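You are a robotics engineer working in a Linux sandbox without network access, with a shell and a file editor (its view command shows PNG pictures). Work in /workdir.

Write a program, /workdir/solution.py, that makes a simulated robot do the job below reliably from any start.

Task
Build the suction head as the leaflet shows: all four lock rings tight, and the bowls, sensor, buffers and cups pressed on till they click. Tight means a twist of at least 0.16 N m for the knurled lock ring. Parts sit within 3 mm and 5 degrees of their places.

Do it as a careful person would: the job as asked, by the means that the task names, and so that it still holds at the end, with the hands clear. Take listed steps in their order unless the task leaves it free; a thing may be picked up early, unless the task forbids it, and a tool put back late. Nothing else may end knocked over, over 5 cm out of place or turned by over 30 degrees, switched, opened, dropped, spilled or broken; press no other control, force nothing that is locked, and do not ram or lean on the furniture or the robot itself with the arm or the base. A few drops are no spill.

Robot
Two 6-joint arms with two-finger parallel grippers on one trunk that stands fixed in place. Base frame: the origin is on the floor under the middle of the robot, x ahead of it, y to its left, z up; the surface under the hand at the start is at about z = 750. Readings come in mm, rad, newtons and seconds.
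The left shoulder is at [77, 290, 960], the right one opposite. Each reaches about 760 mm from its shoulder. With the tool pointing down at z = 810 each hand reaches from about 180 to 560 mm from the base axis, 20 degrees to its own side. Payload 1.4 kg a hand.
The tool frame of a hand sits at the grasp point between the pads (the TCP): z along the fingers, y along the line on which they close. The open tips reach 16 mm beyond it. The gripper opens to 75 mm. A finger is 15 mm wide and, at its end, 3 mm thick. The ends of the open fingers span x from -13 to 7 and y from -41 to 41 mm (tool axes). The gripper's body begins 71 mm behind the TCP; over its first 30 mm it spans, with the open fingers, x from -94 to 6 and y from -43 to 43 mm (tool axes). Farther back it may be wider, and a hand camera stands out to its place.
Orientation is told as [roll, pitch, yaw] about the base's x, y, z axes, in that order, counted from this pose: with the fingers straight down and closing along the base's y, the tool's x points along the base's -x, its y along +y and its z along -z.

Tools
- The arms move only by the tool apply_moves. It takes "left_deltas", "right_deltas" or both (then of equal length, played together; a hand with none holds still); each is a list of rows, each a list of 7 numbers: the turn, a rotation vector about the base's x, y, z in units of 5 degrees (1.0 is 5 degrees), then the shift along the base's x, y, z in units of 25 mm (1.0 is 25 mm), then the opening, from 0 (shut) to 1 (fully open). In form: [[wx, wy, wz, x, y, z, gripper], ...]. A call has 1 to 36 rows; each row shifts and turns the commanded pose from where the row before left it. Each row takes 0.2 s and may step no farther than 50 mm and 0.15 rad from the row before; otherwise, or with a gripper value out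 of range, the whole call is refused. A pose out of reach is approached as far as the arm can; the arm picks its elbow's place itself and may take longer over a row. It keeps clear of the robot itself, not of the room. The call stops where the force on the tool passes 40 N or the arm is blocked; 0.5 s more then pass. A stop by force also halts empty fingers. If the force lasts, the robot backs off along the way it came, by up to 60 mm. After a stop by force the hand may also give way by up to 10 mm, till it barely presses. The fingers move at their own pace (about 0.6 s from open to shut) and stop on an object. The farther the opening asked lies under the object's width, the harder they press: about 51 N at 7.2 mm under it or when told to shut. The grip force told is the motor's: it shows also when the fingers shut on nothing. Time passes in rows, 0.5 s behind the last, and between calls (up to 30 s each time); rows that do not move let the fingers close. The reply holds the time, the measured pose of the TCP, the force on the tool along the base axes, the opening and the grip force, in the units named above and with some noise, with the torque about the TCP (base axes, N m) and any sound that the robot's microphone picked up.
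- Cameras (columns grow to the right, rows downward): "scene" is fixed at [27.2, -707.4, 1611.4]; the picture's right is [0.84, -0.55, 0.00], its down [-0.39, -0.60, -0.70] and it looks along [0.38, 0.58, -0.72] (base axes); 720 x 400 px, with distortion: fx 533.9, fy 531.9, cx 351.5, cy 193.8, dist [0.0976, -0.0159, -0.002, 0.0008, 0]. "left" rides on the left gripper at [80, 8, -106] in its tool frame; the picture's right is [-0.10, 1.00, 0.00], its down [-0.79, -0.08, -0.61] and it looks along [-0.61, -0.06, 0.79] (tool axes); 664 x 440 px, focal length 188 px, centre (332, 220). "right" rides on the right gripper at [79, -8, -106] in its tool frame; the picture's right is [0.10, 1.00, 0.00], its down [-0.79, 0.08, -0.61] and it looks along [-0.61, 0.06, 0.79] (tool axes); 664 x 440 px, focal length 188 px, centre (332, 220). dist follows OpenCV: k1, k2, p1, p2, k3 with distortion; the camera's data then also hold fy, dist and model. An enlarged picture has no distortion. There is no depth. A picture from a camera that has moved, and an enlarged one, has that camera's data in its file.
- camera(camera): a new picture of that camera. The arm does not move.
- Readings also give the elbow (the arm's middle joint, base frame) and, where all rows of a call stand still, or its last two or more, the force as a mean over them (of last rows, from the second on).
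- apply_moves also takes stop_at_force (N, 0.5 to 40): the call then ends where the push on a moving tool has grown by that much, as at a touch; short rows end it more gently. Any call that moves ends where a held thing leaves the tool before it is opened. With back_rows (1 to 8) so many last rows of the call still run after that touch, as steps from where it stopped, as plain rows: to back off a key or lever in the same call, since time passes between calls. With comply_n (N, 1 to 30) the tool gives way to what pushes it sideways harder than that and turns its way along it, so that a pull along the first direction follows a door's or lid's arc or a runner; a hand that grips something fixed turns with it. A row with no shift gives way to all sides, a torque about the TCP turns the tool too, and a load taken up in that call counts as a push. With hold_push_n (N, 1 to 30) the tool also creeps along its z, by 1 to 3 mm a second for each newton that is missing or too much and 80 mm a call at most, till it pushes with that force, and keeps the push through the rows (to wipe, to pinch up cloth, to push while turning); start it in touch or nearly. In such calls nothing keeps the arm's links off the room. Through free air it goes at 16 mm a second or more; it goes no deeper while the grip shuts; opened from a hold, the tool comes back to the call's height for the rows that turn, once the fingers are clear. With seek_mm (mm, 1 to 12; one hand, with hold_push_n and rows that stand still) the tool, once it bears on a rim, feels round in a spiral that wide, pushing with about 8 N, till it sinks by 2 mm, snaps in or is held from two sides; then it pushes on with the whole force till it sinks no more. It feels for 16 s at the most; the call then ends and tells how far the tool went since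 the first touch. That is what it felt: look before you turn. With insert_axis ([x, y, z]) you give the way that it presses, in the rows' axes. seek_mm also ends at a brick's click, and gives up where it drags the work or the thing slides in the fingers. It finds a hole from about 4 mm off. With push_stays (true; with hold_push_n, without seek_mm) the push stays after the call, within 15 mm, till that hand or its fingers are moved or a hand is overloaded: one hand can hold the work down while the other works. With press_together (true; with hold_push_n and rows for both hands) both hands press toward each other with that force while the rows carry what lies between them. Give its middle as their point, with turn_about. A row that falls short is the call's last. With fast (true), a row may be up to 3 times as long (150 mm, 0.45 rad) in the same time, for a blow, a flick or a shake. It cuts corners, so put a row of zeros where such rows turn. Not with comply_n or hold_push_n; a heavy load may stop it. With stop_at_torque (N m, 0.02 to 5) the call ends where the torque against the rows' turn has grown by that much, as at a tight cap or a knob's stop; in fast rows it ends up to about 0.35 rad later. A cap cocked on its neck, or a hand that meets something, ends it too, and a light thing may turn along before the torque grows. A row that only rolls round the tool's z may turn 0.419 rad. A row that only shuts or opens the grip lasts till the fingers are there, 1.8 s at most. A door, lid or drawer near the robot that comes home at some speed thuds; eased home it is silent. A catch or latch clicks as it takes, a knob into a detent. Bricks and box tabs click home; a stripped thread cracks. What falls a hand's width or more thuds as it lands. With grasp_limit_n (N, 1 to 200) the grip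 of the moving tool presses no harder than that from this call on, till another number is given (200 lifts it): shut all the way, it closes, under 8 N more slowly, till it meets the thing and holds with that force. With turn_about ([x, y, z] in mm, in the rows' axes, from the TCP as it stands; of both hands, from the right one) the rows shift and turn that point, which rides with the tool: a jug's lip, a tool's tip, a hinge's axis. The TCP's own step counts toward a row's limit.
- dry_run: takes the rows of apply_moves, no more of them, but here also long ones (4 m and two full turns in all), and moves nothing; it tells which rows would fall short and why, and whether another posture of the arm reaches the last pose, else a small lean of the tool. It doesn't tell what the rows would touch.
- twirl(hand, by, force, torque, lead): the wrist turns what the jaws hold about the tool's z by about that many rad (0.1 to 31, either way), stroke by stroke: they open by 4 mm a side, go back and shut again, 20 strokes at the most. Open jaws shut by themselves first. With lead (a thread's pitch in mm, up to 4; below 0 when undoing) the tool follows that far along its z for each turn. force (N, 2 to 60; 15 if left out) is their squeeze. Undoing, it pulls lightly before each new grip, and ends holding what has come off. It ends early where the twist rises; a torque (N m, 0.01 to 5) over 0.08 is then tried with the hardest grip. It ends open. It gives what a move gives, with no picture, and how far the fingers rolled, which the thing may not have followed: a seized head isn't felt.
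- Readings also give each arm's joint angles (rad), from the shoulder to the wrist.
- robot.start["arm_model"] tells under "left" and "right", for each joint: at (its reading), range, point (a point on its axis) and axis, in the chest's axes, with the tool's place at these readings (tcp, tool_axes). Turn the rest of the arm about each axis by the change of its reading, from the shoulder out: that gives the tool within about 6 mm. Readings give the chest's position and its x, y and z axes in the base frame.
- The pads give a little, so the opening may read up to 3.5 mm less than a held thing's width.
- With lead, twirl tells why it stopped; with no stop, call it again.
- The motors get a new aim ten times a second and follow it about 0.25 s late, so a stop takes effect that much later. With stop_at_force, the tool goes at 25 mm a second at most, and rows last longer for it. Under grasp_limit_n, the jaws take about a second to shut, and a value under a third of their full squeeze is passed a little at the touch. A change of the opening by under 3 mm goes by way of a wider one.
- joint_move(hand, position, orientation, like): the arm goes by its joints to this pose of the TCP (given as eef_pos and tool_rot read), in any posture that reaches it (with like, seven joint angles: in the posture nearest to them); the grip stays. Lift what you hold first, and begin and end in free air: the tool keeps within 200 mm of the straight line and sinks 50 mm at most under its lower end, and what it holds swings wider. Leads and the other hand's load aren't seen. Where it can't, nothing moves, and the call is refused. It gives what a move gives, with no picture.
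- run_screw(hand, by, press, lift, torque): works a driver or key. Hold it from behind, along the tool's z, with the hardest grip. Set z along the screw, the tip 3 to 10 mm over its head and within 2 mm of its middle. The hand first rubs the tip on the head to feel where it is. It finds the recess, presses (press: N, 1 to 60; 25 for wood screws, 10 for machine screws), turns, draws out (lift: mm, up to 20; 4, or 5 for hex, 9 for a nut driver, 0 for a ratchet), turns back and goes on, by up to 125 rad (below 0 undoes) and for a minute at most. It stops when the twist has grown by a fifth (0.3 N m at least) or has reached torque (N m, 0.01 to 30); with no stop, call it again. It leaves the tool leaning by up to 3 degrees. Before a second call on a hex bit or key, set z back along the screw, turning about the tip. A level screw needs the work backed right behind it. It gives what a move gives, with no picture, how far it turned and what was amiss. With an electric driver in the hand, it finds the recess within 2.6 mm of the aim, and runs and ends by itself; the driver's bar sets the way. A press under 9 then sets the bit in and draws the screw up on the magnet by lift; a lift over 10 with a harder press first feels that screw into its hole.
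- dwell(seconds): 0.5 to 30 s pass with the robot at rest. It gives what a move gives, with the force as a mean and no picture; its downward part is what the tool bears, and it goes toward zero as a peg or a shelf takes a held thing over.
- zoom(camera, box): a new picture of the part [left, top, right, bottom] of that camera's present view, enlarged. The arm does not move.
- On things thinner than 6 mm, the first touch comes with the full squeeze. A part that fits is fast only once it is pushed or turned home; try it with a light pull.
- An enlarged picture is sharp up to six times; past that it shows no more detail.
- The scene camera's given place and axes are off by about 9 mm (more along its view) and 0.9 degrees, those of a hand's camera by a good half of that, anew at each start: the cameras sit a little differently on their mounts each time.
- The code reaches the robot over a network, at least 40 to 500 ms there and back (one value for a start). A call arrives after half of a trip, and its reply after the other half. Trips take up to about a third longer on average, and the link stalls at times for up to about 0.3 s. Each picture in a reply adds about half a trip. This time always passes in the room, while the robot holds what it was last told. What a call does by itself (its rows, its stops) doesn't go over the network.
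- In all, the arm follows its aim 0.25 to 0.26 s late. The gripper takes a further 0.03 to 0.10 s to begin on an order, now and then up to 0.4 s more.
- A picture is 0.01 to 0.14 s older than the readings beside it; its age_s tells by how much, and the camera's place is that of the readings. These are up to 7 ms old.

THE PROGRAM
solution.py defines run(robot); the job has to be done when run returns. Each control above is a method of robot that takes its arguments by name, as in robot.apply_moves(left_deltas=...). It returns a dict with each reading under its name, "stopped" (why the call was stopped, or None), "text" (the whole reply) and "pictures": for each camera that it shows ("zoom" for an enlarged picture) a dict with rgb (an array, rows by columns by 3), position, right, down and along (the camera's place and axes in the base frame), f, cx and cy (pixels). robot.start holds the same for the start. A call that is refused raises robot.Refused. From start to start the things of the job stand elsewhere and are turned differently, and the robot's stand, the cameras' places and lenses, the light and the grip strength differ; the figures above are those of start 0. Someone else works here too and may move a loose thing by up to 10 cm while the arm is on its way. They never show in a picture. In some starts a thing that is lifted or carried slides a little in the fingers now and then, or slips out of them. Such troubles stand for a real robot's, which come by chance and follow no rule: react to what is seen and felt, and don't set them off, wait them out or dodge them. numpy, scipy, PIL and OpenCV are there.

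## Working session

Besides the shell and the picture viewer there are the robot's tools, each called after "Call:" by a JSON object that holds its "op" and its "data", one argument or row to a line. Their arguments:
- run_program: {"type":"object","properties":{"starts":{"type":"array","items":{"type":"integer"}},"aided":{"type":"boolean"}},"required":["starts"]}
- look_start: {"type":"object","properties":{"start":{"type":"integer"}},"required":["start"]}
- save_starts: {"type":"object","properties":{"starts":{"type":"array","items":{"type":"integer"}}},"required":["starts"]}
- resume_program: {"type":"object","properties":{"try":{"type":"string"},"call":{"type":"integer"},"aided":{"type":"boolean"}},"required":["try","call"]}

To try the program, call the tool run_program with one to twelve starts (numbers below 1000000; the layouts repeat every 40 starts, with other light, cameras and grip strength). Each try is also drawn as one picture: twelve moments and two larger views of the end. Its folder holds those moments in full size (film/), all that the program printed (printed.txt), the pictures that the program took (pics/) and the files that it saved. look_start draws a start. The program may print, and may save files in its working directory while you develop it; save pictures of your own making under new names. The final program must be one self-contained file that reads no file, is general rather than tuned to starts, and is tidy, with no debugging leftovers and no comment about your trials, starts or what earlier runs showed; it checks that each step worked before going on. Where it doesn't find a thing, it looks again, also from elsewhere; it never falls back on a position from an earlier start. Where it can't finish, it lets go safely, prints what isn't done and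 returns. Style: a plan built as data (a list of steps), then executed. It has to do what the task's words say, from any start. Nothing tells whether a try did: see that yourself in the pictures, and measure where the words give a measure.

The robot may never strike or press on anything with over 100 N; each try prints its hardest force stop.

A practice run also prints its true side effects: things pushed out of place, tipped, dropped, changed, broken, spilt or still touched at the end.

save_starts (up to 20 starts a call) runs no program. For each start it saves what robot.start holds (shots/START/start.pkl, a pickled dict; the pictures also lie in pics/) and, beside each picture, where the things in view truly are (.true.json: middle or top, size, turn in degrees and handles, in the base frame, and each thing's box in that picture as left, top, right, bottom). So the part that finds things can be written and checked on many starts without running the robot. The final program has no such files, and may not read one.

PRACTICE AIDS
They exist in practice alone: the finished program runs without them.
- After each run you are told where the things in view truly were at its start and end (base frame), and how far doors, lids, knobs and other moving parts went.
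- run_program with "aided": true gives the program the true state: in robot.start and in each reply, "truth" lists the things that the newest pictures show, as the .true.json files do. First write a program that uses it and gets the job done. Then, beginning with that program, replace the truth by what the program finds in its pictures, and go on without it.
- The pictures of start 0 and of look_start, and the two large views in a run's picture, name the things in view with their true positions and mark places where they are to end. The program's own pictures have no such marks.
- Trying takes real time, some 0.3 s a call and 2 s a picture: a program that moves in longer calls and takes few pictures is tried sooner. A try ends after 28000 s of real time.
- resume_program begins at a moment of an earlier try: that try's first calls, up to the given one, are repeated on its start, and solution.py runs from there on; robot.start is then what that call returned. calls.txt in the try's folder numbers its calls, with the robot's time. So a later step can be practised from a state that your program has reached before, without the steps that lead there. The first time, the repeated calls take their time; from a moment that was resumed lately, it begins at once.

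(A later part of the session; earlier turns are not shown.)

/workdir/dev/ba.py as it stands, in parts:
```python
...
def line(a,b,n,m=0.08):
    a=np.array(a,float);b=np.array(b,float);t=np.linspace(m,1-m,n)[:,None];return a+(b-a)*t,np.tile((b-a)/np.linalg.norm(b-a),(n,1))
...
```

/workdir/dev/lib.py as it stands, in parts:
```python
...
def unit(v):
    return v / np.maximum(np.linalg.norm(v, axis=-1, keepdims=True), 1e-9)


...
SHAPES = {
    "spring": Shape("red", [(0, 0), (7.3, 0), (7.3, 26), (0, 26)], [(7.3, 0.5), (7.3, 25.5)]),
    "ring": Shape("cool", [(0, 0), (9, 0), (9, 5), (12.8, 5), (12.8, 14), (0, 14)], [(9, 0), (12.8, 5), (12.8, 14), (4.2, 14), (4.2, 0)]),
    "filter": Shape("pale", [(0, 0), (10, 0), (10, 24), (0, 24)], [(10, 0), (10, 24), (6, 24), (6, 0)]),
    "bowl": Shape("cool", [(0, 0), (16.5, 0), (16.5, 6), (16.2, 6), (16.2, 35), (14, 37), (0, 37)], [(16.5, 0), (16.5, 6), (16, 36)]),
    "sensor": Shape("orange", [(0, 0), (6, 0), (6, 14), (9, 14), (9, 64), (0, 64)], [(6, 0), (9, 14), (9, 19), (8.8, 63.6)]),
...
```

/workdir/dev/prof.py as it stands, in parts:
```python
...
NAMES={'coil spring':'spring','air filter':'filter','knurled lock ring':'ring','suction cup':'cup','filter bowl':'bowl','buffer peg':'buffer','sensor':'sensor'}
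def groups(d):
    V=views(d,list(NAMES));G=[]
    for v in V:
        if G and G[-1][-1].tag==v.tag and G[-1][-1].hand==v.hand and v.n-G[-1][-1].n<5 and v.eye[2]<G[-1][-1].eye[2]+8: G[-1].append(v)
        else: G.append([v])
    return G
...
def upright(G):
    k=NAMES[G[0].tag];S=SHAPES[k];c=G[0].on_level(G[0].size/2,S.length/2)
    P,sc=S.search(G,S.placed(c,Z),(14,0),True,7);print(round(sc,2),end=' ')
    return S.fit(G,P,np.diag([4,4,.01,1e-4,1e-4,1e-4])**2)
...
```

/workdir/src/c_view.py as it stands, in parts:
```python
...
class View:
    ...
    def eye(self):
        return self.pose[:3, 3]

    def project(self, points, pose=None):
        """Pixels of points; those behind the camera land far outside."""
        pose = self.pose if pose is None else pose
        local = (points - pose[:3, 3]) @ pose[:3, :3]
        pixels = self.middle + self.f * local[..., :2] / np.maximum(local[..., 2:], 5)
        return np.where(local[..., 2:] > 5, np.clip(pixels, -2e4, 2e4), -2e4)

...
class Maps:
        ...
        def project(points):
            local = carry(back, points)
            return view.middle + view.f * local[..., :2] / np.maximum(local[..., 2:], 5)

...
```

```bash
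cd /workdir && cat src/e_room.py src/f_arm.py
```

```text
# ---------------------------------------------------------------- keeping clear

class Solid:
    """A box, or a cylinder about its z, with these half sizes."""

    def __init__(self, pose, half, cylinder=False):
        self.pose, self.half, self.cylinder = pose, np.asarray(half, float), cylinder
        self.reach = np.abs(pose[:3, :3]) @ self.half

    @classmethod
    def box(cls, corners, frame=np.eye(4)):
        corners = np.asarray(corners, float)
        return cls(frame @ pose_of(place=corners.mean(0)), (corners[1] - corners[0]) / 2)

    @classmethod
    def rod(cls, foot, axis, radius, length):
        pose = pose_of(frame_along(axis), np.asarray(foot) + axis * length / 2)
        return cls(pose, [radius, radius, length / 2], True)

    def distance(self, points):
        local = np.abs((points - self.pose[:3, 3]) @ self.pose[:3, :3])
        if self.cylinder:
            local = np.c_[np.hypot(local[:, 0], local[:, 1]), local[:, 2]]
        beyond = local - self.half[-local.shape[1]:]
        return np.linalg.norm(np.maximum(beyond, 0), axis=1) + np.minimum(beyond.max(1), 0)


def clearance(solids, centres, radii, enough=30.0):
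    """The least gap between each set of balls (sets, balls, 3) and the solids, up to enough."""
    flat, sizes = centres.reshape(-1, 3), np.tile(radii, len(centres))
    gaps = np.full(len(flat), enough)
    bottoms = flat[:, 2] - sizes - enough
    for solid in solids:
        near = np.flatnonzero(bottoms < solid.pose[2, 3] + solid.reach[2])
        for axis in (1, 0):
            apart = np.abs(flat[near, axis] - solid.pose[axis, 3]) - sizes[near]
            near = near[apart < solid.reach[axis] + enough]
        gaps[near] = np.minimum(gaps[near], solid.distance(flat[near]) - sizes[near])
    return gaps.reshape(len(centres), -1).min(1)


def fixture_solids():
    solids = [Solid.box(MAT), Solid.box(BAR), Solid.box([[-66, -126, 0], [66, 126, PLATE_Z]]),
              Solid.box([[TABLE_FRONT, -1000, -60], [1000, 1000, TABLE_Z]])]
    solids += [Solid.rod((x, y, 0), Z, 5, 12) for x, y in PINS]
    solids += [Solid.rod((x, y, PLATE_Z), Z, 4, STEM_HEIGHT) for x, y in STEMS]
    for x, y in SEATS:
        solids += [Solid.rod((x, y, PLATE_Z), Z, 13, 6), Solid.rod((x, y, PLATE_Z), Z, 4, 20)]
    return solids


def hand_balls(opening):
    """Balls (x, y, z, radius) in the tool frame that stand for the hand, with room to spare
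    where it is far from the fingertips."""
    balls = []
    for z in (16, 12, 7, 2, -4, -10, -18, -27, -36, -46, -58):
        back, thick = max(z - 25, -98), np.interp(z, [-55, -10, 16], [23, 8, 3])
        spare = np.interp(z, [-60, -5], [4, 0])
        for x in np.linspace(back, 7, int((7 - back) / (5.5 + 1.5 * spare)) + 2):
            balls += [(x, side * (opening / 2 + y), z, spare) for side in (-1, 1) for y in (0, thick)]
    wide = max(43, opening / 2 + 23) - 13
    balls += [(x, y, -86, 20) for x in np.linspace(-81, -7, 6) for y in np.linspace(-wide, wide, 6)]
    balls += [(-44, 0, z, 38) for z in (-115, -145, -175)]
    balls += [(x, 0, -112, 14) for x in (10, 30, 50, 70)]
    balls += [(88, 0, -120, 27)]
    return np.array(balls, float)


class Arm:
    """One arm, moved in the mat's frame with its joints' friction made up for."""

    FULL_OPENING = 75.0
    FRICTION = np.array([0.0055, 0.013, 0.013, 0.008, 0.006, 0.006])

    def __init__(self, robot, hand, mat):
        self.robot, self.hand = robot, hand
        self.side = 1 if hand == "left" else -1
        self.chain = Chain(robot.start, hand)
        self.reading = self.chain.zero
        self.sides = np.zeros(6)
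        self.take(robot.start)
        self.command = self.chain.forward(self.reading)[0]
        shot = robot.start["pictures"][hand]
        self.lens = {"f": shot["f"], "middle": np.array([shot["cx"], shot["cy"]]),
                     "size": np.array(shot["rgb"].shape[1::-1])}
        self.calibration = Calibration(self.chain, inverse(self.command) @ camera_pose(shot), inverse(mat))
        self.opening = self.FULL_OPENING
        self.lead = np.array([-self.FRICTION, self.FRICTION])
        self.load = np.zeros((0, 4))

    # ---- readings

    def note(self, joints):
        self.sides = np.clip(self.sides + (joints - self.reading) / 0.003, -1, 1)
        self.reading = joints

    def take(self, reply):
        """Keep the readings of a reply."""
        rotation = Rotation.from_euler("xyz", reply[self.hand + "_tool_rot"]).as_matrix() @ TOOL_DOWN
        joints = self.chain.solve(pose_of(rotation, reply[self.hand + "_eef_pos"]))
        told = np.array(reply[self.hand + "_joint angles"])[Chain.JOINTS]
        self.note(joints if np.abs(joints - told).max() < 0.03 else told)
        self.width = reply[self.hand + "_gripper_width"]
        self.reply = reply
        return reply

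    @property
    def pose(self):
        return self.calibration.tool(self.reading, self.sides)

    @property
    def foot(self):
        return carry(self.calibration.base, self.chain.points[0])

    # ---- where it can go

    def ease(self, joints):
        """How far the joints are from their limits and from a straight elbow; below 0 out of reach."""
        room = np.minimum(joints - self.chain.limits[:, 0], self.chain.limits[:, 1] - joints).min(-1)
        return np.nan_to_num(np.minimum(room - 0.04, joints[..., 2] - self.chain.straight - 0.25), nan=-1)

    def clearance(self, joints, solids, opening=None, enough=30.0):
        """The gap that the arm, its hand and its load leave to the solids in each of these postures."""
        tool, points, _ = self.chain.forward(joints + self.calibration.state[Calibration.OFFSET])
        base = self.calibration.base
        balls = np.r_[hand_balls(self.opening if opening is None else opening), self.load]
        links = [points[:, 3] + share * (points[:, 2] - points[:, 3]) for share in (0, 0.25, 0.5, 1)]
        links = carry(base, np.stack(links + [points[:, 4]], 1))
        centres = np.concatenate([carry(base @ tool, balls[:, :3]), links], 1)
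        solids = solids + [Solid.box(ROBOT_DECK, base)]
        return clearance(solids, centres, np.r_[balls[:, 3], [52] * 5], enough)

    def raised(self, joints, height):
        """A posture with the tool this high, drawn in toward the foot as far as that needs."""
        pose = self.calibration.rough_tool(joints)
        inward = unit((self.foot - pose[:3, 3]) * [1, 1, 0])
        shifts = max(height - pose[2, 3], 0) * Z + np.arange(0, 200, 10)[:, None] * inward
        options = self.calibration.rough_joints(shifted(pose, shifts))
        return options[np.argmax(self.ease(options) > 0)] if (self.ease(options) > 0).any() else joints

    def sampled(self, waypoints, spacing):
        """Postures along straight runs of the joints, about this far apart at the hand."""
        path = [waypoints[0]]
        for start, end in zip(waypoints, waypoints[1:]):
            poses = self.chain.forward(np.linspace(start, end, 6))[0]
            length = sum(max(np.linalg.norm(step[:3]), 300 * np.linalg.norm(step[3:]))
                         for step in map(step_between, poses, poses[1:]))
            path += list(np.linspace(start, end, int(length / spacing) + 2)[1:]) if length > 0.5 else []

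    def route(self, goal, solids):
        """Waypoints to a posture that keep clear of the solids."""
        start = self.reading
        gaps = self.clearance(np.array([start, goal]), solids)
        best = (-np.inf, None)
        for height in (None, 70, 110, 150, 190, 240):
            waypoints = [start, goal]
            if height:
                waypoints[1:1] = self.raised(start, height), self.raised(goal, height)
            path = self.sampled(waypoints, 10)
            along = np.arange(len(path)) * 2.0
            wanted = np.minimum(np.minimum(gaps[0] - 3 + along, gaps[1] - 3 + along[::-1]), 24)
            spare = (self.clearance(path, solids) - wanted).min()
            if spare >= 0:
                return waypoints
            if spare > best[0]:
                best = (spare, waypoints)
        if best[0] < -14:
            raise Trouble("no free way for the arm")
        return best[1]

    # ---- moving

    def send(self, commands, **options):
        """Play rows through these commanded joint angles."""
        rows, last = [], self.command
        for pose in self.chain.forward(np.array(commands))[0]:
            step = step_between(last, pose)
            count = int(max(np.linalg.norm(step[:3]) / 48, np.linalg.norm(step[3:]) / 0.145)) + 1
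            row = [*step[3:] / count / (5 * DEG), *step[:3] / count / 25, self.opening / self.FULL_OPENING]
            rows += [[float(value) for value in row]] * count
            last = pose
        for first in range(0, len(rows), 36):
            self.take(self.robot.apply_moves(**{self.hand + "_deltas": rows[first:first + 36]}, **options))
            if self.reply["stopped"]:
                self.command = self.chain.forward(self.reading)[0]
                return self.reply
        self.command = last
        return self.reply

    def follow(self, path, slack=0.0008, **options):
        """Go through joint readings, each joint led by as much as its friction holds it back."""
        commands, at, way = [], self.reading.copy(), np.zeros(6)
        for joints in path:
            going = np.abs(joints - at) > slack
            way, at = np.where(going, np.sign(joints - at), way), np.where(going, joints, at)
            lead = np.where(way > 0, self.lead[1], np.where(way < 0, self.lead[0], self.lead.mean(0)))
            commands.append(at + lead)
        if len(path) > 1:
            self.note(path[-2])
        self.send(commands, **options)
        return way, commands[-1]

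    def travel(self, goal, solids):
        """Go to a posture through free air."""
        path = self.sampled(self.route(goal, solids), 4)
        last = len(path) - 1
        marks, at = [], 0
        while at < last:
            at += max(1, min(10, 3 + at, (last - at + 1) // 2))
            marks.append(at)
        self.follow(path[marks] if marks else [goal])
        if self.reply["stopped"]:
            raise Trouble("the arm was stopped on its way: " + self.reply["stopped"])

    def settle(self, pose, within=0.4, tries=5):
        """Bring the tool exactly to a pose close by."""
        for _ in range(tries):
            miss = step_between(self.pose, pose)
            print('settle', miss * [1, 1, 1, 57, 57, 57], self.lead.ravel() * 1000, sep=' ')  # DEV
            if max(np.linalg.norm(miss[:3]), 50 * np.linalg.norm(miss[3:])) < within:
                return True
            goal = self.calibration.joints(pose, self.sides)
            sides = np.clip(self.sides + (goal - self.reading) / 0.003, -1, 1)
            goal = self.calibration.joints(pose, sides)
            before = self.reading
            way, command = self.follow([goal] * 2, slack=0.0005)
            moved = np.abs(self.reading - before) > 0.0004
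            print('   want', (goal - before) * 1000, 'went', (self.reading - before) * 1000)  # DEV
            for row, sign in enumerate((-1, 1)):
                wanted = command - self.reading + sign * 0.0005 * ~moved
                self.lead[row] = np.where(way == sign, wanted, self.lead[row])
        return False

    # ---- looking

    def postures_to_see(self, eye, target):
        """Postures that put the camera at the eye with the target in its free view, the easiest first."""
        mount = self.calibration.mount
        sight = frame_along(unit(target - eye)) @ turn(np.arange(24)[:, None] * 15 * DEG * Z)
        rotations = sight @ turn(12 * DEG * Y)
        joints = self.calibration.rough_joints(pose_of(rotations, eye - rotations @ mount[:3, 3]))
        joints = joints[self.ease(joints) > 0]
        return joints[np.argsort(np.abs(joints[:, 5]) + np.abs(joints[:, 4] - np.pi / 2))]

    def picture(self, points=None, margin=0.0):
        """A view of these points, enlarged as far as they allow; the whole view without points."""
        if points is None:
            shot = self.robot.camera(camera=self.hand)["pictures"][self.hand]
        else:
            local = carry(inverse(self.pose @ self.calibration.mount), np.reshape(points, (-1, 3)))
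            depth = np.maximum(local[:, 2:], 20)
            pixels = self.lens["middle"] + self.lens["f"] * local[:, :2] / depth
            room = self.lens["f"] * margin / depth
            size = self.lens["size"]
            low, high = np.clip((pixels - room).min(0), 0, size), np.clip((pixels + room).max(0), 0, size)
            half = size / 2 * np.clip(((high - low) / size).max(), 1 / 6, 0.99)
            middle = np.clip((low + high) / 2, half + 0.01, size - half - 0.01)
            box = [float(value) for value in (*(middle - half), *(middle + half))]
            shot = self.robot.zoom(camera=self.hand, box=box)["pictures"]["zoom"]
        joints = self.chain.solve(camera_pose(shot) @ inverse(self.calibration.nominal_mount))
        if np.abs(joints - self.reading).max() < 0.05:
            self.note(joints)
        view = View(shot, self.pose @ self.calibration.mount)
        for side in (-1, 1):
            view.paint(view.hidden, finger_corners(self.width, side), 1, 3, self.calibration.mount)
        view.paint(view.hidden, np.array([(x, y, z) for x in (-94, 6) for y in (-45, 45) for z in (-68, -110)]),
                   1, 3, self.calibration.mount)
        return view

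    def look(self, points=None, margin=0.0):
        """A picture whose pose is fitted to the fixture."""
        view = self.picture(points, margin)
        view.located = self.calibration.locate(view, self.reading, self.sides)
        return view
```

```bash
cd /workdir && cat dev/e1.py dev/devlog.py dev/build.py dev/rec.py dev/prof.py dev/replay.py dev/fake.py; ls runs; ls shots/0; ls runs/011_start1 | head -30
```

```text
def park(arm, solids):
    swing = turn(arm.side * 70 * DEG * Z)
    place = arm.chain.points[0] * [1, 1, 0] + swing @ [240, 0, 1000]
    arm.travel(arm.chain.solve(pose_of(swing @ TOOL_DOWN, place)), solids)

def aim(arm, target, distance, solids, leans=(10, 20, 30, 40, 50), azs=(0,)):
    toward = np.arctan2(*(arm.foot - target)[1::-1])
    for lean in leans:
      for az in azs:
        eye = target + distance * (np.cos(lean * DEG) * Z + np.sin(lean * DEG) * level(toward + az * DEG))
        options = arm.postures_to_see(eye, target)[:6]
        if len(options):
            good = arm.clearance(options, solids) > 15
            if good.any():
                arm.travel(options[np.argmax(good)], solids); return True
    return False

def main(robot):
    mat = find_mat(robot.start["pictures"].values())
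    arms = [Arm(robot, h, mat) for h in ("left", "right")]
    lean = turn(28 * DEG * Y)
    solids = fixture_solids() + [Solid.box([[0, -260, 0], [200, 320, 310]], pose_of(lean, [105, 0, -12])), Solid.box([[-246,-450,0],[130,480,45]])]
    out = []
    def look(arm, pts=None, margin=0, tag=''):
        v = arm.look(pts, margin)
        print(arm.hand, tag, v.located, '%.2f chi %.0f doubt %.1f f %.0f' % (v.share, v.chi, v.doubt, v.f), v.step * [1, 1, 1, 57, 57, 57])
        out.append(dict(n=robot.n, tag=tag, hand=arm.hand, pose=v.pose, located=v.located, tool=arm.pose, mount=arm.calibration.mount, width=arm.width, reading=arm.reading, sides=arm.sides))
        pickle.dump(out, open('views.pkl', 'wb'))
        return v
    for arm in arms: look(arm)
    truth = list(robot.start['truth'])
    bases = [a.calibration.base for a in arms]
    for arm, other in (arms, arms[::-1]):
        park(other, solids)
        for y in (60, 300):
            for x in ((20, -150) if y > 100 else (-150, 20)):
                t = np.array([x, y * arm.side, 0.])
                if not aim(arm, t, 270, solids): print('no view', t); continue
                look(arm, tag='wide')
                for dy in (-1, 1):
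                    v = look(arm, t + [[-110, dy * 10, 0], [110, dy * 10, 0], [-110, dy * 170, 0], [110, dy * 170, 0]], tag='tile')
                    h = cv2.cvtColor(v.rgb, cv2.COLOR_RGB2HSV); m = (h[..., 0] > 7) & (h[..., 0] < 16) & (h[..., 1] > 170) & (h[..., 2] > 70)
                    if m.sum() > 1200 and len(truth) < 17:
                        p = v.on_level(np.median(np.argwhere(m), 0)[::-1], 42); p[2] = 32
                        truth.insert(0, dict(name='sensor', tilt=0, centre=carry(inverse(arm.calibration.base), p)))
        # fine positioning
        aim(arm, np.array([0, arm.side * 60, 40.]), 190, solids, (30, 40, 50))
        look(arm, PLATE, 10, 'plate')
        p0 = arm.pose
        for d in ([0, 0, -10], [3, 0, 0], [0, 2, 0], [-1, -1, 0], [0, 0, 1.5], [0, 0, 10], [0, 0, -5], [0, 0, -5]):
            p0 = shifted(p0, d); print('goal', d); print(arm.settle(p0, 0.3))
            look(arm, PLATE, 10, 'plate')
        # close looks
        seen = set()
        for t in truth:
            p = carry(arm.calibration.base, t['centre']); kind = t['name'] + str(t['tilt'] > 5)
            if kind in seen or np.linalg.norm((p - arm.foot)[:2]) > 520: continue
            seen.add(kind)
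            for ln, azs in ((30, (0,)), (55, (50, 30, 70)), (55, (-50, -30, -70))):
                if aim(arm, p, 170, solids, (ln,), azs):
                    look(arm, tag='wide'); look(arm, p, 45, t['name'])
            for az in (0, 30, -30, 60, -60):
                R = turn((np.arctan2(*(p - arm.foot)[1::-1]) + az * DEG) * Z) @ turn(-42 * DEG * Y) @ TOOL_DOWN
                q = arm.calibration.rough_joints(pose_of(R, p * [1, 1, 0] + [0, 0, 55] - R[:, 2] * [50, 50, 0]))
                if arm.ease(q) > 0 and arm.clearance(q[None], solids[:-1])[0] > 15 and arm.clearance(q[None], solids[-1:])[0] > -8:
                    try: arm.travel(q, solids)
                    except Trouble: continue
                    look(arm, tag='wide'); look(arm, p, 42, t['name']); break
        aim(arm, np.array([-100, arm.side * 260, 0.]), 240, solids)
        for w in (75, 45, 20, 0):
            arm.opening = w; arm.send([arm.reading]); robot.dwell(seconds=0.6); arm.send([arm.reading])
            look(arm, carry(arm.pose, [[0, -w / 2 - 20, 20], [0, w / 2 + 20, 20], [7, 0, -40], [-50, 0, -30]]), 3, 'fingers')
        arm.opening = 75
        print(arm.calibration.state.reshape(5, 6) * 1000)

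import pickle, sys, time, traceback
class Recorder:
    """logs every call to calls.pkl (a stream of pickles; pictures as png)"""
    def __init__(s, robot):
        s.r, s.start, s.Refused, s.n = robot, robot.start, robot.Refused, 0
        s.file = open('calls.pkl', 'wb'); s.put('start', {}, robot.start)
    def put(s, name, args, reply):
        reply = dict(reply)
        reply['pictures'] = {c: dict(p, rgb=cv2.imencode('.png', p['rgb'], [cv2.IMWRITE_PNG_COMPRESSION, 1])[1]) for c, p in reply.get('pictures', {}).items()}
        pickle.dump((name, args, reply), s.file); s.file.flush()
    def __getattr__(s, name):
        def call(**args):
            reply = getattr(s.r, name)(**args); s.n += 1; s.put(name, args, reply); return reply
        return call
np.set_printoptions(precision=2, suppress=True, linewidth=200)
def run(robot):
    global REC
    out = sys.stdout; sys.stdout = open('dev.txt', 'w', buffering=1); t = time.time(); REC = Recorder(robot); end = None
    try: end = main(REC)
    except Exception:
        traceback.print_exc(file=sys.stdout); end = traceback.format_exc()[-300:]
    sys.stdout = out
    print('wall %.0f cpu %.0f' % (time.time() - t, time.process_time()), end or '')
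"""build.py [tail.py]: join the sources into solution.py; with a tail, a development run"""
import sys,glob,re
src=''.join(open(f).read() for f in sorted(glob.glob('/workdir/src/[a-z]_*.py')))
open('/workdir/dev/lib.py','w').write(src)
if len(sys.argv)>1:
    out=src+open('/workdir/dev/devlog.py').read()+open(sys.argv[1]).read()
else:
    out=''.join(l for l in src.splitlines(True) if not l.rstrip().endswith('# DEV')).rstrip()+'\n'
open('/workdir/solution.py','w').write(out)
"""reading recorded runs"""
from lib import *
import pickle
from x import tile
np.set_printoptions(precision=2,suppress=True,linewidth=200)
def calls(d):
    f=open(f'/workdir/runs/{d}/calls.pkl','rb');out=[]
    while True:
        try: out.append(pickle.load(f))
        except (EOFError,pickle.UnpicklingError): return out
def shot(reply,cam=None):
    p=dict(reply['pictures'][cam] if cam else list(reply['pictures'].values())[0]);p['rgb']=cv2.imdecode(p['rgb'],cv2.IMREAD_UNCHANGED);return p
def views(d,tag=None):
    C=calls(d);out=[]
    for r in pickle.load(open(f'/workdir/runs/{d}/views.pkl','rb')):
        if tag and not any(t in r['tag'] for t in ([tag] if isinstance(tag,str) else tag)): continue
        v=View(shot(C[r['n']][2]),r['pose']);v.__dict__.update({k:x for k,x in r.items() if k!='pose'});v.truth=C[r['n']][2].get('truth')
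        for side in (-1,1): v.paint(v.hidden,finger_corners(v.width,side),1,3,v.mount)
        v.paint(v.hidden, np.array([(x, y, z) for x in (-94, 6) for y in (-45, 45) for z in (-68, -110)]),1, 3, v.mount)
        out.append(v)
    return out
def dots(im,uv,col=(0,255,0),k=1,r=1.0):
    for u in uv:
        if abs(u).max()<2000: cv2.circle(im,tuple(np.round((u*k+(k-1)/2)*8).astype(int).tolist()),int(8*r),col,-1,cv2.LINE_AA,3)
    return im
def overlay(w,k=2):
    return dots(cv2.resize(w.rgb,None,fx=k,fy=k,interpolation=cv2.INTER_CUBIC),w.project(fixture_outline(w.eye,True)[0]),k=k)
from rec import *
NAMES={'coil spring':'spring','air filter':'filter','knurled lock ring':'ring','suction cup':'cup','filter bowl':'bowl','buffer peg':'buffer','sensor':'sensor'}
def groups(d):
    V=views(d,list(NAMES));G=[]
    for v in V:
        if G and G[-1][-1].tag==v.tag and G[-1][-1].hand==v.hand and v.n-G[-1][-1].n<5 and v.eye[2]<G[-1][-1].eye[2]+8: G[-1].append(v)
        else: G.append([v])
    return G
def tri(G):
    A=np.zeros((3,3));b=np.zeros(3)
    for v in G:
        d=unit(v.rays(v.size/2));P=np.eye(3)-np.outer(d,d);A+=P;b+=P@v.eye
    return np.linalg.solve(A+1e-6*np.eye(3),b)
def draw(v,shape,pose,im=None):
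    im=v.rgb.copy() if im is None else im;p,_=shape.outline(carry(inverse(pose),v.eye),1.0)
    for u in v.project(carry(pose,p)): cv2.circle(im,tuple(np.round(u*8).astype(int).tolist()),6,(0,255,0),-1,cv2.LINE_AA,3)
    return im
def upright(G):
    k=NAMES[G[0].tag];S=SHAPES[k];c=G[0].on_level(G[0].size/2,S.length/2)
    P,sc=S.search(G,S.placed(c,Z),(14,0),True,7);print(round(sc,2),end=' ')
    return S.fit(G,P,np.diag([4,4,.01,1e-4,1e-4,1e-4])**2)
if __name__=='__main__':
    out=[]
    for d in ('011_start1','011_start11','010_start0','010_start2','010_start18'):
        for G in groups(d):
            if len(G)<2: continue
            P,_,sh=upright(G);print(d,G[0].tag,len(G),P[:3,3],round(sh,2),[round(v.eye[2]) for v in G]);out.append((d,G[0].n,P,sh))
    pickle.dump(out,open('/workdir/tmp/prof.pkl','wb'))
from rec import *
import sys
def replay(d,verbose=False):
    C=calls(d);st=dict(C[0][2]);st['pictures']={c:shot(C[0][2],c) for c in st['pictures']}
    class R: start=st
    mat=find_mat(st['pictures'].values());A={h:Arm(R,h,mat) for h in('left','right')};V=views(d)
    for v in V:
        v.share=v.chi=v.doubt=0;v.step=np.zeros(6);v.searched=False
        v.located=A[v.hand].calibration.locate(v,v.reading,v.sides);v.levels={}
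        v.mount=A[v.hand].calibration.mount;v.tool=A[v.hand].calibration.tool(v.reading,v.sides)
        if verbose: print(v.n,v.hand,v.tag,v.located,'S'*v.searched,'%.2f chi %.0f doubt %.1f'%(v.share,v.chi,v.doubt),v.step*[1,1,1,57,57,57])
    return V,A
if __name__=='__main__':
    for d in sys.argv[2:]:
        V,A=replay(d,sys.argv[1]=='v')
        for tag in('wide','tile','plate'):
            W=[v for v in V if v.tag==tag]
            print(d,tag,'loc %d/%d'%(sum(v.located for v in W),len(W)),'searched',sum(v.searched for v in W),'share',np.percentile([v.share for v in W],[0,10,50]),'chi',np.percentile([v.chi for v in W],[50,90,100]),'step',np.percentile([np.linalg.norm(v.step[:3]) for v in W],[50,90,100]))
        old=pickle.load(open(f'/workdir/runs/{d}/views.pkl','rb'))
        for o,v in zip(old,V): o.update(pose=v.pose,located=v.located,mount=v.mount,tool=v.tool)
        pickle.dump(old,open(f'/workdir/runs/{d}/views.pkl','wb'))
"""a kinematic stand-in for the robot, for trying plans offline"""
from lib import *
import pickle
M=pickle.load(open('/workdir/tmp/mats.pkl','rb'))
def start(s): return pickle.load(open(f'/workdir/shots/{s}/start.pkl','rb'))
class Still:
    def __init__(s,n): s.start=start(n)
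    def camera(s,camera): return {'pictures':s.start['pictures']}
002_start1
003_start1
004_start1
005_start1
006_start0
006_start1
006_start2
006_start3
007_start1
007_start41
008_start1
008_start41
008_start81
009_start12
010_start0
010_start18
010_start2
011_start1
011_start11
012_start1
013_start1
pics
start.pkl
calls.pkl
calls.txt
dev.txt
film
film.png
pics
printed.txt
solution.py
views.pkl
```

View /workdir/start0/pics/000_scene.png

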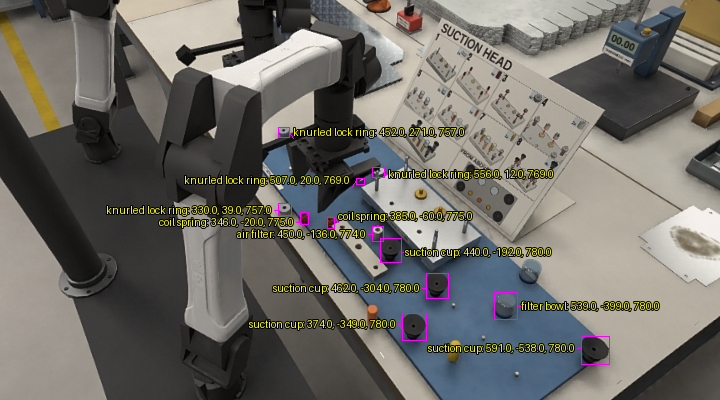

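```bash
cd /workdir && ls shots/0/pics; python3 -c "
import json
d=json.load(open('shots/2/pics/000_scene.true.json'))
print(type(d))
for t in (d if isinstance(d,list) else d['things']): print(t)
" ; cat runs/011_start1/printed.txt | head -60; cat dev/x.py | sed -n 1,30p
```

```text
000_left.json
000_left.png
000_left.true.json
000_right.json
000_right.png
000_right.true.json
000_scene.json
000_scene.png
000_scene.true.json
<class 'dict'>
{'name': 'coil spring', 'centre': [309.0, 37.0, 775.0], 'size': [15.0, 15.0, 26.0], 'yaw': 11.0, 'tilt': 0, 'foot_top_z': [762.0, 788.0], 'box': [285, 185, 292, 195]}
{'name': 'coil spring', 'centre': [423.0, -2.0, 775.0], 'size': [15.0, 15.0, 26.0], 'yaw': 63.0, 'tilt': 0, 'foot_top_z': [762.0, 788.0]}
{'name': 'coil spring', 'centre': [232.0, 89.0, 763.0], 'size': [15.0, 15.0, 26.0], 'yaw': -135.0, 'tilt': 0, 'foot_top_z': [750.0, 776.0], 'box': [252, 184, 258, 195]}
{'name': 'coil spring', 'centre': [320.0, 129.0, 775.0], 'size': [15.0, 15.0, 26.0], 'yaw': -138.0, 'tilt': 0, 'foot_top_z': [762.0, 788.0], 'box': [281, 166, 287, 176]}
{'name': 'air filter', 'centre': [366.0, 89.0, 774.0], 'size': [20.0, 20.0, 24.0], 'yaw': -43.0, 'tilt': 0, 'foot_top_z': [762.0, 786.0], 'box': [300, 170, 308, 181]}
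{'name': 'air filter', 'centre': [256.0, -103.0, 774.0], 'size': [20.0, 20.0, 24.0], 'yaw': -13.0, 'tilt': 0, 'foot_top_z': [762.0, 786.0], 'box': [278, 218, 287, 231]}
{'name': 'knurled lock ring', 'centre': [235.0, 219.0, 760.0], 'size': [26.0, 26.0, 15.0], 'yaw': 146.0, 'tilt': 26, 'foot_top_z': [746.0, 774.0], 'box': [241, 161, 251, 170]}
{'name': 'suction cup', 'centre': [370.0, -345.0, 780.0], 'size': [40.0, 40.0, 36.0], 'yaw': -90.0, 'tilt': 0, 'foot_top_z': [762.0, 798.0], 'box': [356, 263, 376, 287]}
{'name': 'knurled lock ring', 'centre': [359.0, 176.0, 769.0], 'size': [26.0, 26.0, 15.0], 'yaw': 46.0, 'tilt': 0, 'foot_top_z': [762.0, 777.0], 'box': [288, 158, 297, 166]}
{'name': 'suction cup', 'centre': [226.0, -371.0, 765.0], 'size': [40.0, 40.0, 36.0], 'yaw': 94.0, 'tilt': 75, 'foot_top_z': [733.0, 796.0], 'box': [290, 299, 312, 320]}
{'name': 'knurled lock ring', 'centre': [423.0, 80.0, 769.0], 'size': [26.0, 26.0, 15.0], 'yaw': -162.0, 'tilt': 0, 'foot_top_z': [762.0, 777.0], 'box': [321, 170, 331, 179]}
{'name': 'suction cup', 'centre': [433.0, -316.0, 780.0], 'size': [40.0, 40.0, 36.0], 'yaw': 152.0, 'tilt': 0, 'foot_top_z': [762.0, 798.0], 'box': [380, 248, 399, 271]}
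{'name': 'knurled lock ring', 'centre': [355.0, -69.0, 769.0], 'size': [26.0, 26.0, 15.0], 'yaw': 116.0, 'tilt': 0, 'foot_top_z': [762.0, 777.0], 'box': [313, 205, 324, 214]}
{'name': 'suction cup', 'centre': [500.0, -418.0, 780.0], 'size': [40.0, 40.0, 36.0], 'yaw': 98.0, 'tilt': 0, 'foot_top_z': [762.0, 798.0], 'box': [431, 271, 452, 295]}
{'name': 'filter bowl', 'centre': [302.0, -278.0, 780.0], 'size': [33.0, 33.0, 37.0], 'yaw': -130.0, 'tilt': 0, 'foot_top_z': [762.0, 799.0], 'box': [316, 253, 332, 277]}
{'name': 'buffer peg', 'centre': [293.0, 183.0, 790.0], 'size': [18.0, 18.0, 56.0], 'yaw': 124.0, 'tilt': 0, 'foot_top_z': [762.0, 818.0], 'box': [265, 149, 273, 168]}
wall 367 cpu 8 
"""development helpers"""
import numpy as np, pickle, time, os, cv2
from scipy.spatial.transform import Rotation as Rot
R0=np.diag([-1.,1,-1])
def rv(v): return Rot.from_rotvec(v).as_matrix()
def vr(R): return Rot.from_matrix(R).as_rotvec()
def rpy2R(a): return Rot.from_euler('xyz',a).as_matrix()@R0
def R2rpy(R): return Rot.from_matrix(R@R0.T).as_euler('xyz')
class Log:
    def __init__(s,robot):
        s.r=robot; s.log=[('start',{},robot.start)]; s.state=dict(robot.start); s.Refused=robot.Refused; s.start=robot.start
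    def __getattr__(s,n):
        def f(**k):
            r=getattr(s.r,n)(**k); s.log.append((n,k,r)); s.state.update({a:b for a,b in r.items()}); return r
        return f
    def pose(s,h): return np.array(s.state[h+'_eef_pos']),rpy2R(s.state[h+'_tool_rot'])
    def save(s,name='log.pkl'): pickle.dump(s.log,open(name,'wb'))
def rows(dp,dr,g,n=None,v=30,w=0.12):
    dp=np.array(dp,float);dr=np.array(dr,float)
    n=n or int(max(1,np.ceil(np.linalg.norm(dp)/v),np.ceil(np.linalg.norm(dr)/w)))
    return [[*(dr/n/np.radians(5)).tolist(),*(dp/n/25).tolist(),g]]*n
J=[0,1,3,4,5,6]
class Kin:
    def __init__(s,start,h):
        m=start['arm_model'][h]; c=np.array(start['chest position']); A=np.array(start['chest axes']).T
        s.q0=np.array(m['at'])[J]; s.lim=np.array(m['range'])[J]
        s.pt=np.array(m['point'])[J]+[0,0,960.]; s.ax=np.array(m['axis'])[J]; s.ax/=np.linalg.norm(s.ax,axis=1)[:,None]
        s.p0=np.array(m['tcp'])+[0,0,960.]; u,_,v=np.linalg.svd(np.array(m['tool_axes']).T); s.R0=u@v
    def fk(s,q,jac=False):
        R=np.eye(3);t=np.zeros(3);ax=[];pt=[]
```

```bash
cd /workdir/dev && python3 prof.py
```

```text
0.56 011_start1 sensor 3 [-224.5   -52.48  -12.  ] 0.63 [180, 130, 80]
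0.83 011_start1 coil spring 4 [-31.62 146.82  -0.  ] 0.3 [165, 115, 117, 81]
0.79 011_start1 air filter 3 [-190.96  109.28    0.  ] 0.75 [163, 113, 80]
0.78 011_start1 knurled lock ring 2 [-98.94 451.22 -12.  ] 0.54 [95, 82]
0.64 011_start1 sensor 2 [-224.29  -53.16  -12.  ] 0.62 [177, 79]
0.76 011_start1 coil spring 3 [-32.37 146.39  -0.  ] 0.3 [174, 113, 116]
0.8 011_start1 air filter 3 [-190.92  111.37    0.  ] 0.64 [162, 112, 73]
0.68 011_start1 suction cup 4 [   2.14 -160.56    0.  ] 0.47 [172, 121, 122, 73]
0.67 011_start1 knurled lock ring 3 [-97.94 168.02   0.  ] 0.51 [159, 108, 72]
0.74 011_start1 filter bowl 2 [-153.5 -199.4    0. ] 0.63 [171, 74]
0.76 011_start1 buffer peg 4 [ -99.05 -111.95    0.  ] 0.78 [181, 131, 134, 77]
0.82 011_start11 coil spring 4 [-25.54 327.19  -0.  ] 0.34 [147, 102, 103, 72]
0.83 011_start11 air filter 4 [-134.36  381.51    0.  ] 0.74 [155, 108, 108, 80]
0.73 011_start11 knurled lock ring 3 [-174.87  151.07    0.  ] 0.48 [103, 104, 79]
0.65 011_start11 suction cup 2 [-210.02   86.81  -12.  ] 0.46 [101, 79]
0.16 011_start11 suction cup 2 [-232.83  -64.42  -12.  ] 0.32 [96, 76]
0.72 011_start11 knurled lock ring 4 [-175.24  153.2     0.  ] 0.51 [157, 114, 113, 82]
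0.56 011_start11 suction cup 3 [-210.19   89.28  -12.  ] 0.45 [160, 114, 78]
0.29 011_start11 suction cup 3 [-232.51  -77.03  -12.  ] 0.37 [159, 111, 79]
0.78 011_start11 buffer peg 4 [-141.38 -208.11   -0.  ] 0.84 [183, 135, 136, 80]
0.8 010_start0 buffer peg 2 [-109.92  169.      0.  ] 0.83 [160, 119]
0.85 010_start0 coil spring 2 [-160.43   84.45   -0.  ] 0.32 [153, 111]
0.83 010_start0 air filter 2 [-94.02   9.53   0.  ] 0.71 [156, 116]
0.67 010_start0 suction cup 2 [-104.55  -46.74    0.  ] 0.43 [163, 122]
0.78 010_start0 filter bowl 2 [  -5.18 -254.26    0.  ] 0.62 [162, 123]
0.81 010_start0 buffer peg 2 [-109.55  169.19   -0.  ] 0.62 [170, 132]
0.9 010_start2 coil spring 2 [-134.85  180.6    -0.  ] 0.54 [151, 109]
0.86 010_start2 air filter 2 [-78.58 233.73   0.  ] 0.81 [154, 115]
0.8 010_start2 knurled lock ring 2 [-84.81 320.51   0.  ] 0.57 [150, 109]
0.8 010_start2 buffer peg 2 [-152.44  328.01   -0.  ] 0.65 [171, 129]
0.87 010_start2 coil spring 2 [-134.44  184.04    0.  ] 0.37 [151, 110]
0.8 010_start2 air filter 2 [-78.28 235.4    0.  ] 0.56 [150, 110]
0.77 010_start2 suction cup 2 [ -74.   -199.39   -0.  ] 0.43 [158, 120]
0.83 010_start2 knurled lock ring 2 [-89.32  76.92   0.  ] 0.56 [178, 136]
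0.87 010_start18 coil spring 2 [-170.35  164.49    0.  ] 0.34 [150, 109]
0.85 010_start18 air filter 2 [-101.27   91.53    0.  ] 0.73 [150, 110]
0.81 010_start18 coil spring 2 [-122.98  -23.25    0.  ] 0.31 [152, 110]
0.85 010_start18 knurled lock ring 2 [-109.94  264.92    0.  ] 0.55 [172, 138]
0.86 010_start18 buffer peg 2 [-89.71 -93.88   0.  ] 0.93 [201, 164]
```

```bash
cd /workdir/dev && cat > rect.py <<'EOF'
from prof import *
import sys
def rect(v,P,S,k=9,W=24,H=(-4,70)):
    c=P[:3,3]; d=unit((v.eye-c)*[1,1,0]); side=np.cross(Z,d)
    xs=np.arange(-W,W,1/k); zs=np.arange(H[1],H[0],-1/k)
    pts=c+xs[None,:,None]*side+zs[:,None,None]*Z
    uv=v.project(pts).astype(np.float32)
    im=cv2.remap(v.rgb,uv,None,cv2.INTER_CUBIC)
    im=np.clip(255*(im/255.)**0.6,0,255).astype(np.uint8)
    for z in range(0,H[1],5):
        y=int((H[1]-z)*k); cv2.line(im,(0,y),(12,y),(0,255,0),1); cv2.putText(im,str(z),(14,y+4),0,0.4,(0,255,0),1)
    for r in range(-20,21,5):
        x=int((r+W)*k); cv2.line(im,(x,0),(x,10),(0,255,0),1)
    for r,z in S.profile:
        for s in(-1,1): cv2.circle(im,(int((s*r+W)*k),int((H[1]-z)*k)),2,(255,0,255),-1)
    return im
want=sys.argv[1].split(',');out=[]
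for d in ('011_start1','011_start11'):
    for G in groups(d):
        k=NAMES[G[0].tag]
        if k not in want or G[-1].eye[2]>90: continue
        S=SHAPES[k];P,_,sh=upright(G)
        if sh<0.4 and k!='spring': continue
        out.append(rect(G[-1],P,S,H=(-5,int(max(SHAPES[w].length for w in want))+8)))
out=out[:8]
while len(out)%4: out.append(out[0]*0)
im=np.vstack([np.hstack(out[i:i+4]) for i in range(0,len(out),4)])
cv2.imwrite('/workdir/tmp/a.png',im[...,::-1])
EOF
python3 rect.py ring,cup,filter
```

```text
0.79 0.78 0.8 0.68 0.67 0.34 0.83 0.73 0.65 0.16 0.72 0.56 0.29 
```

View /workdir/tmp/a.png

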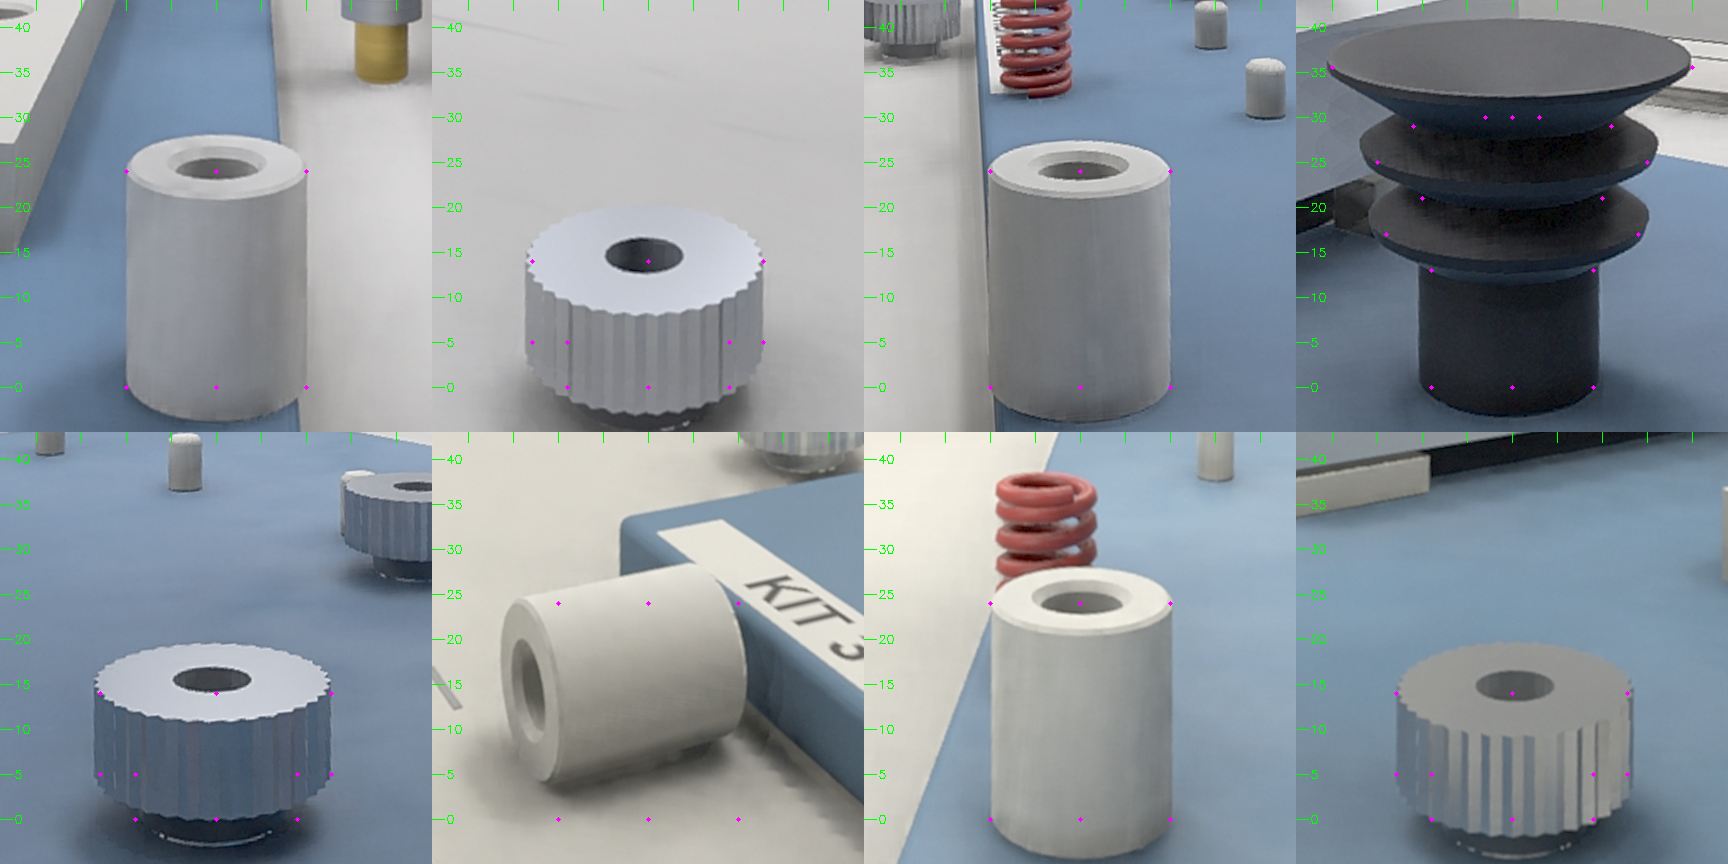

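```bash
cd /workdir/dev && python3 rect.py sensor,buffer,bowl,spring
```

```text
0.56 0.83 0.64 0.74 0.76 0.82 0.78 
```

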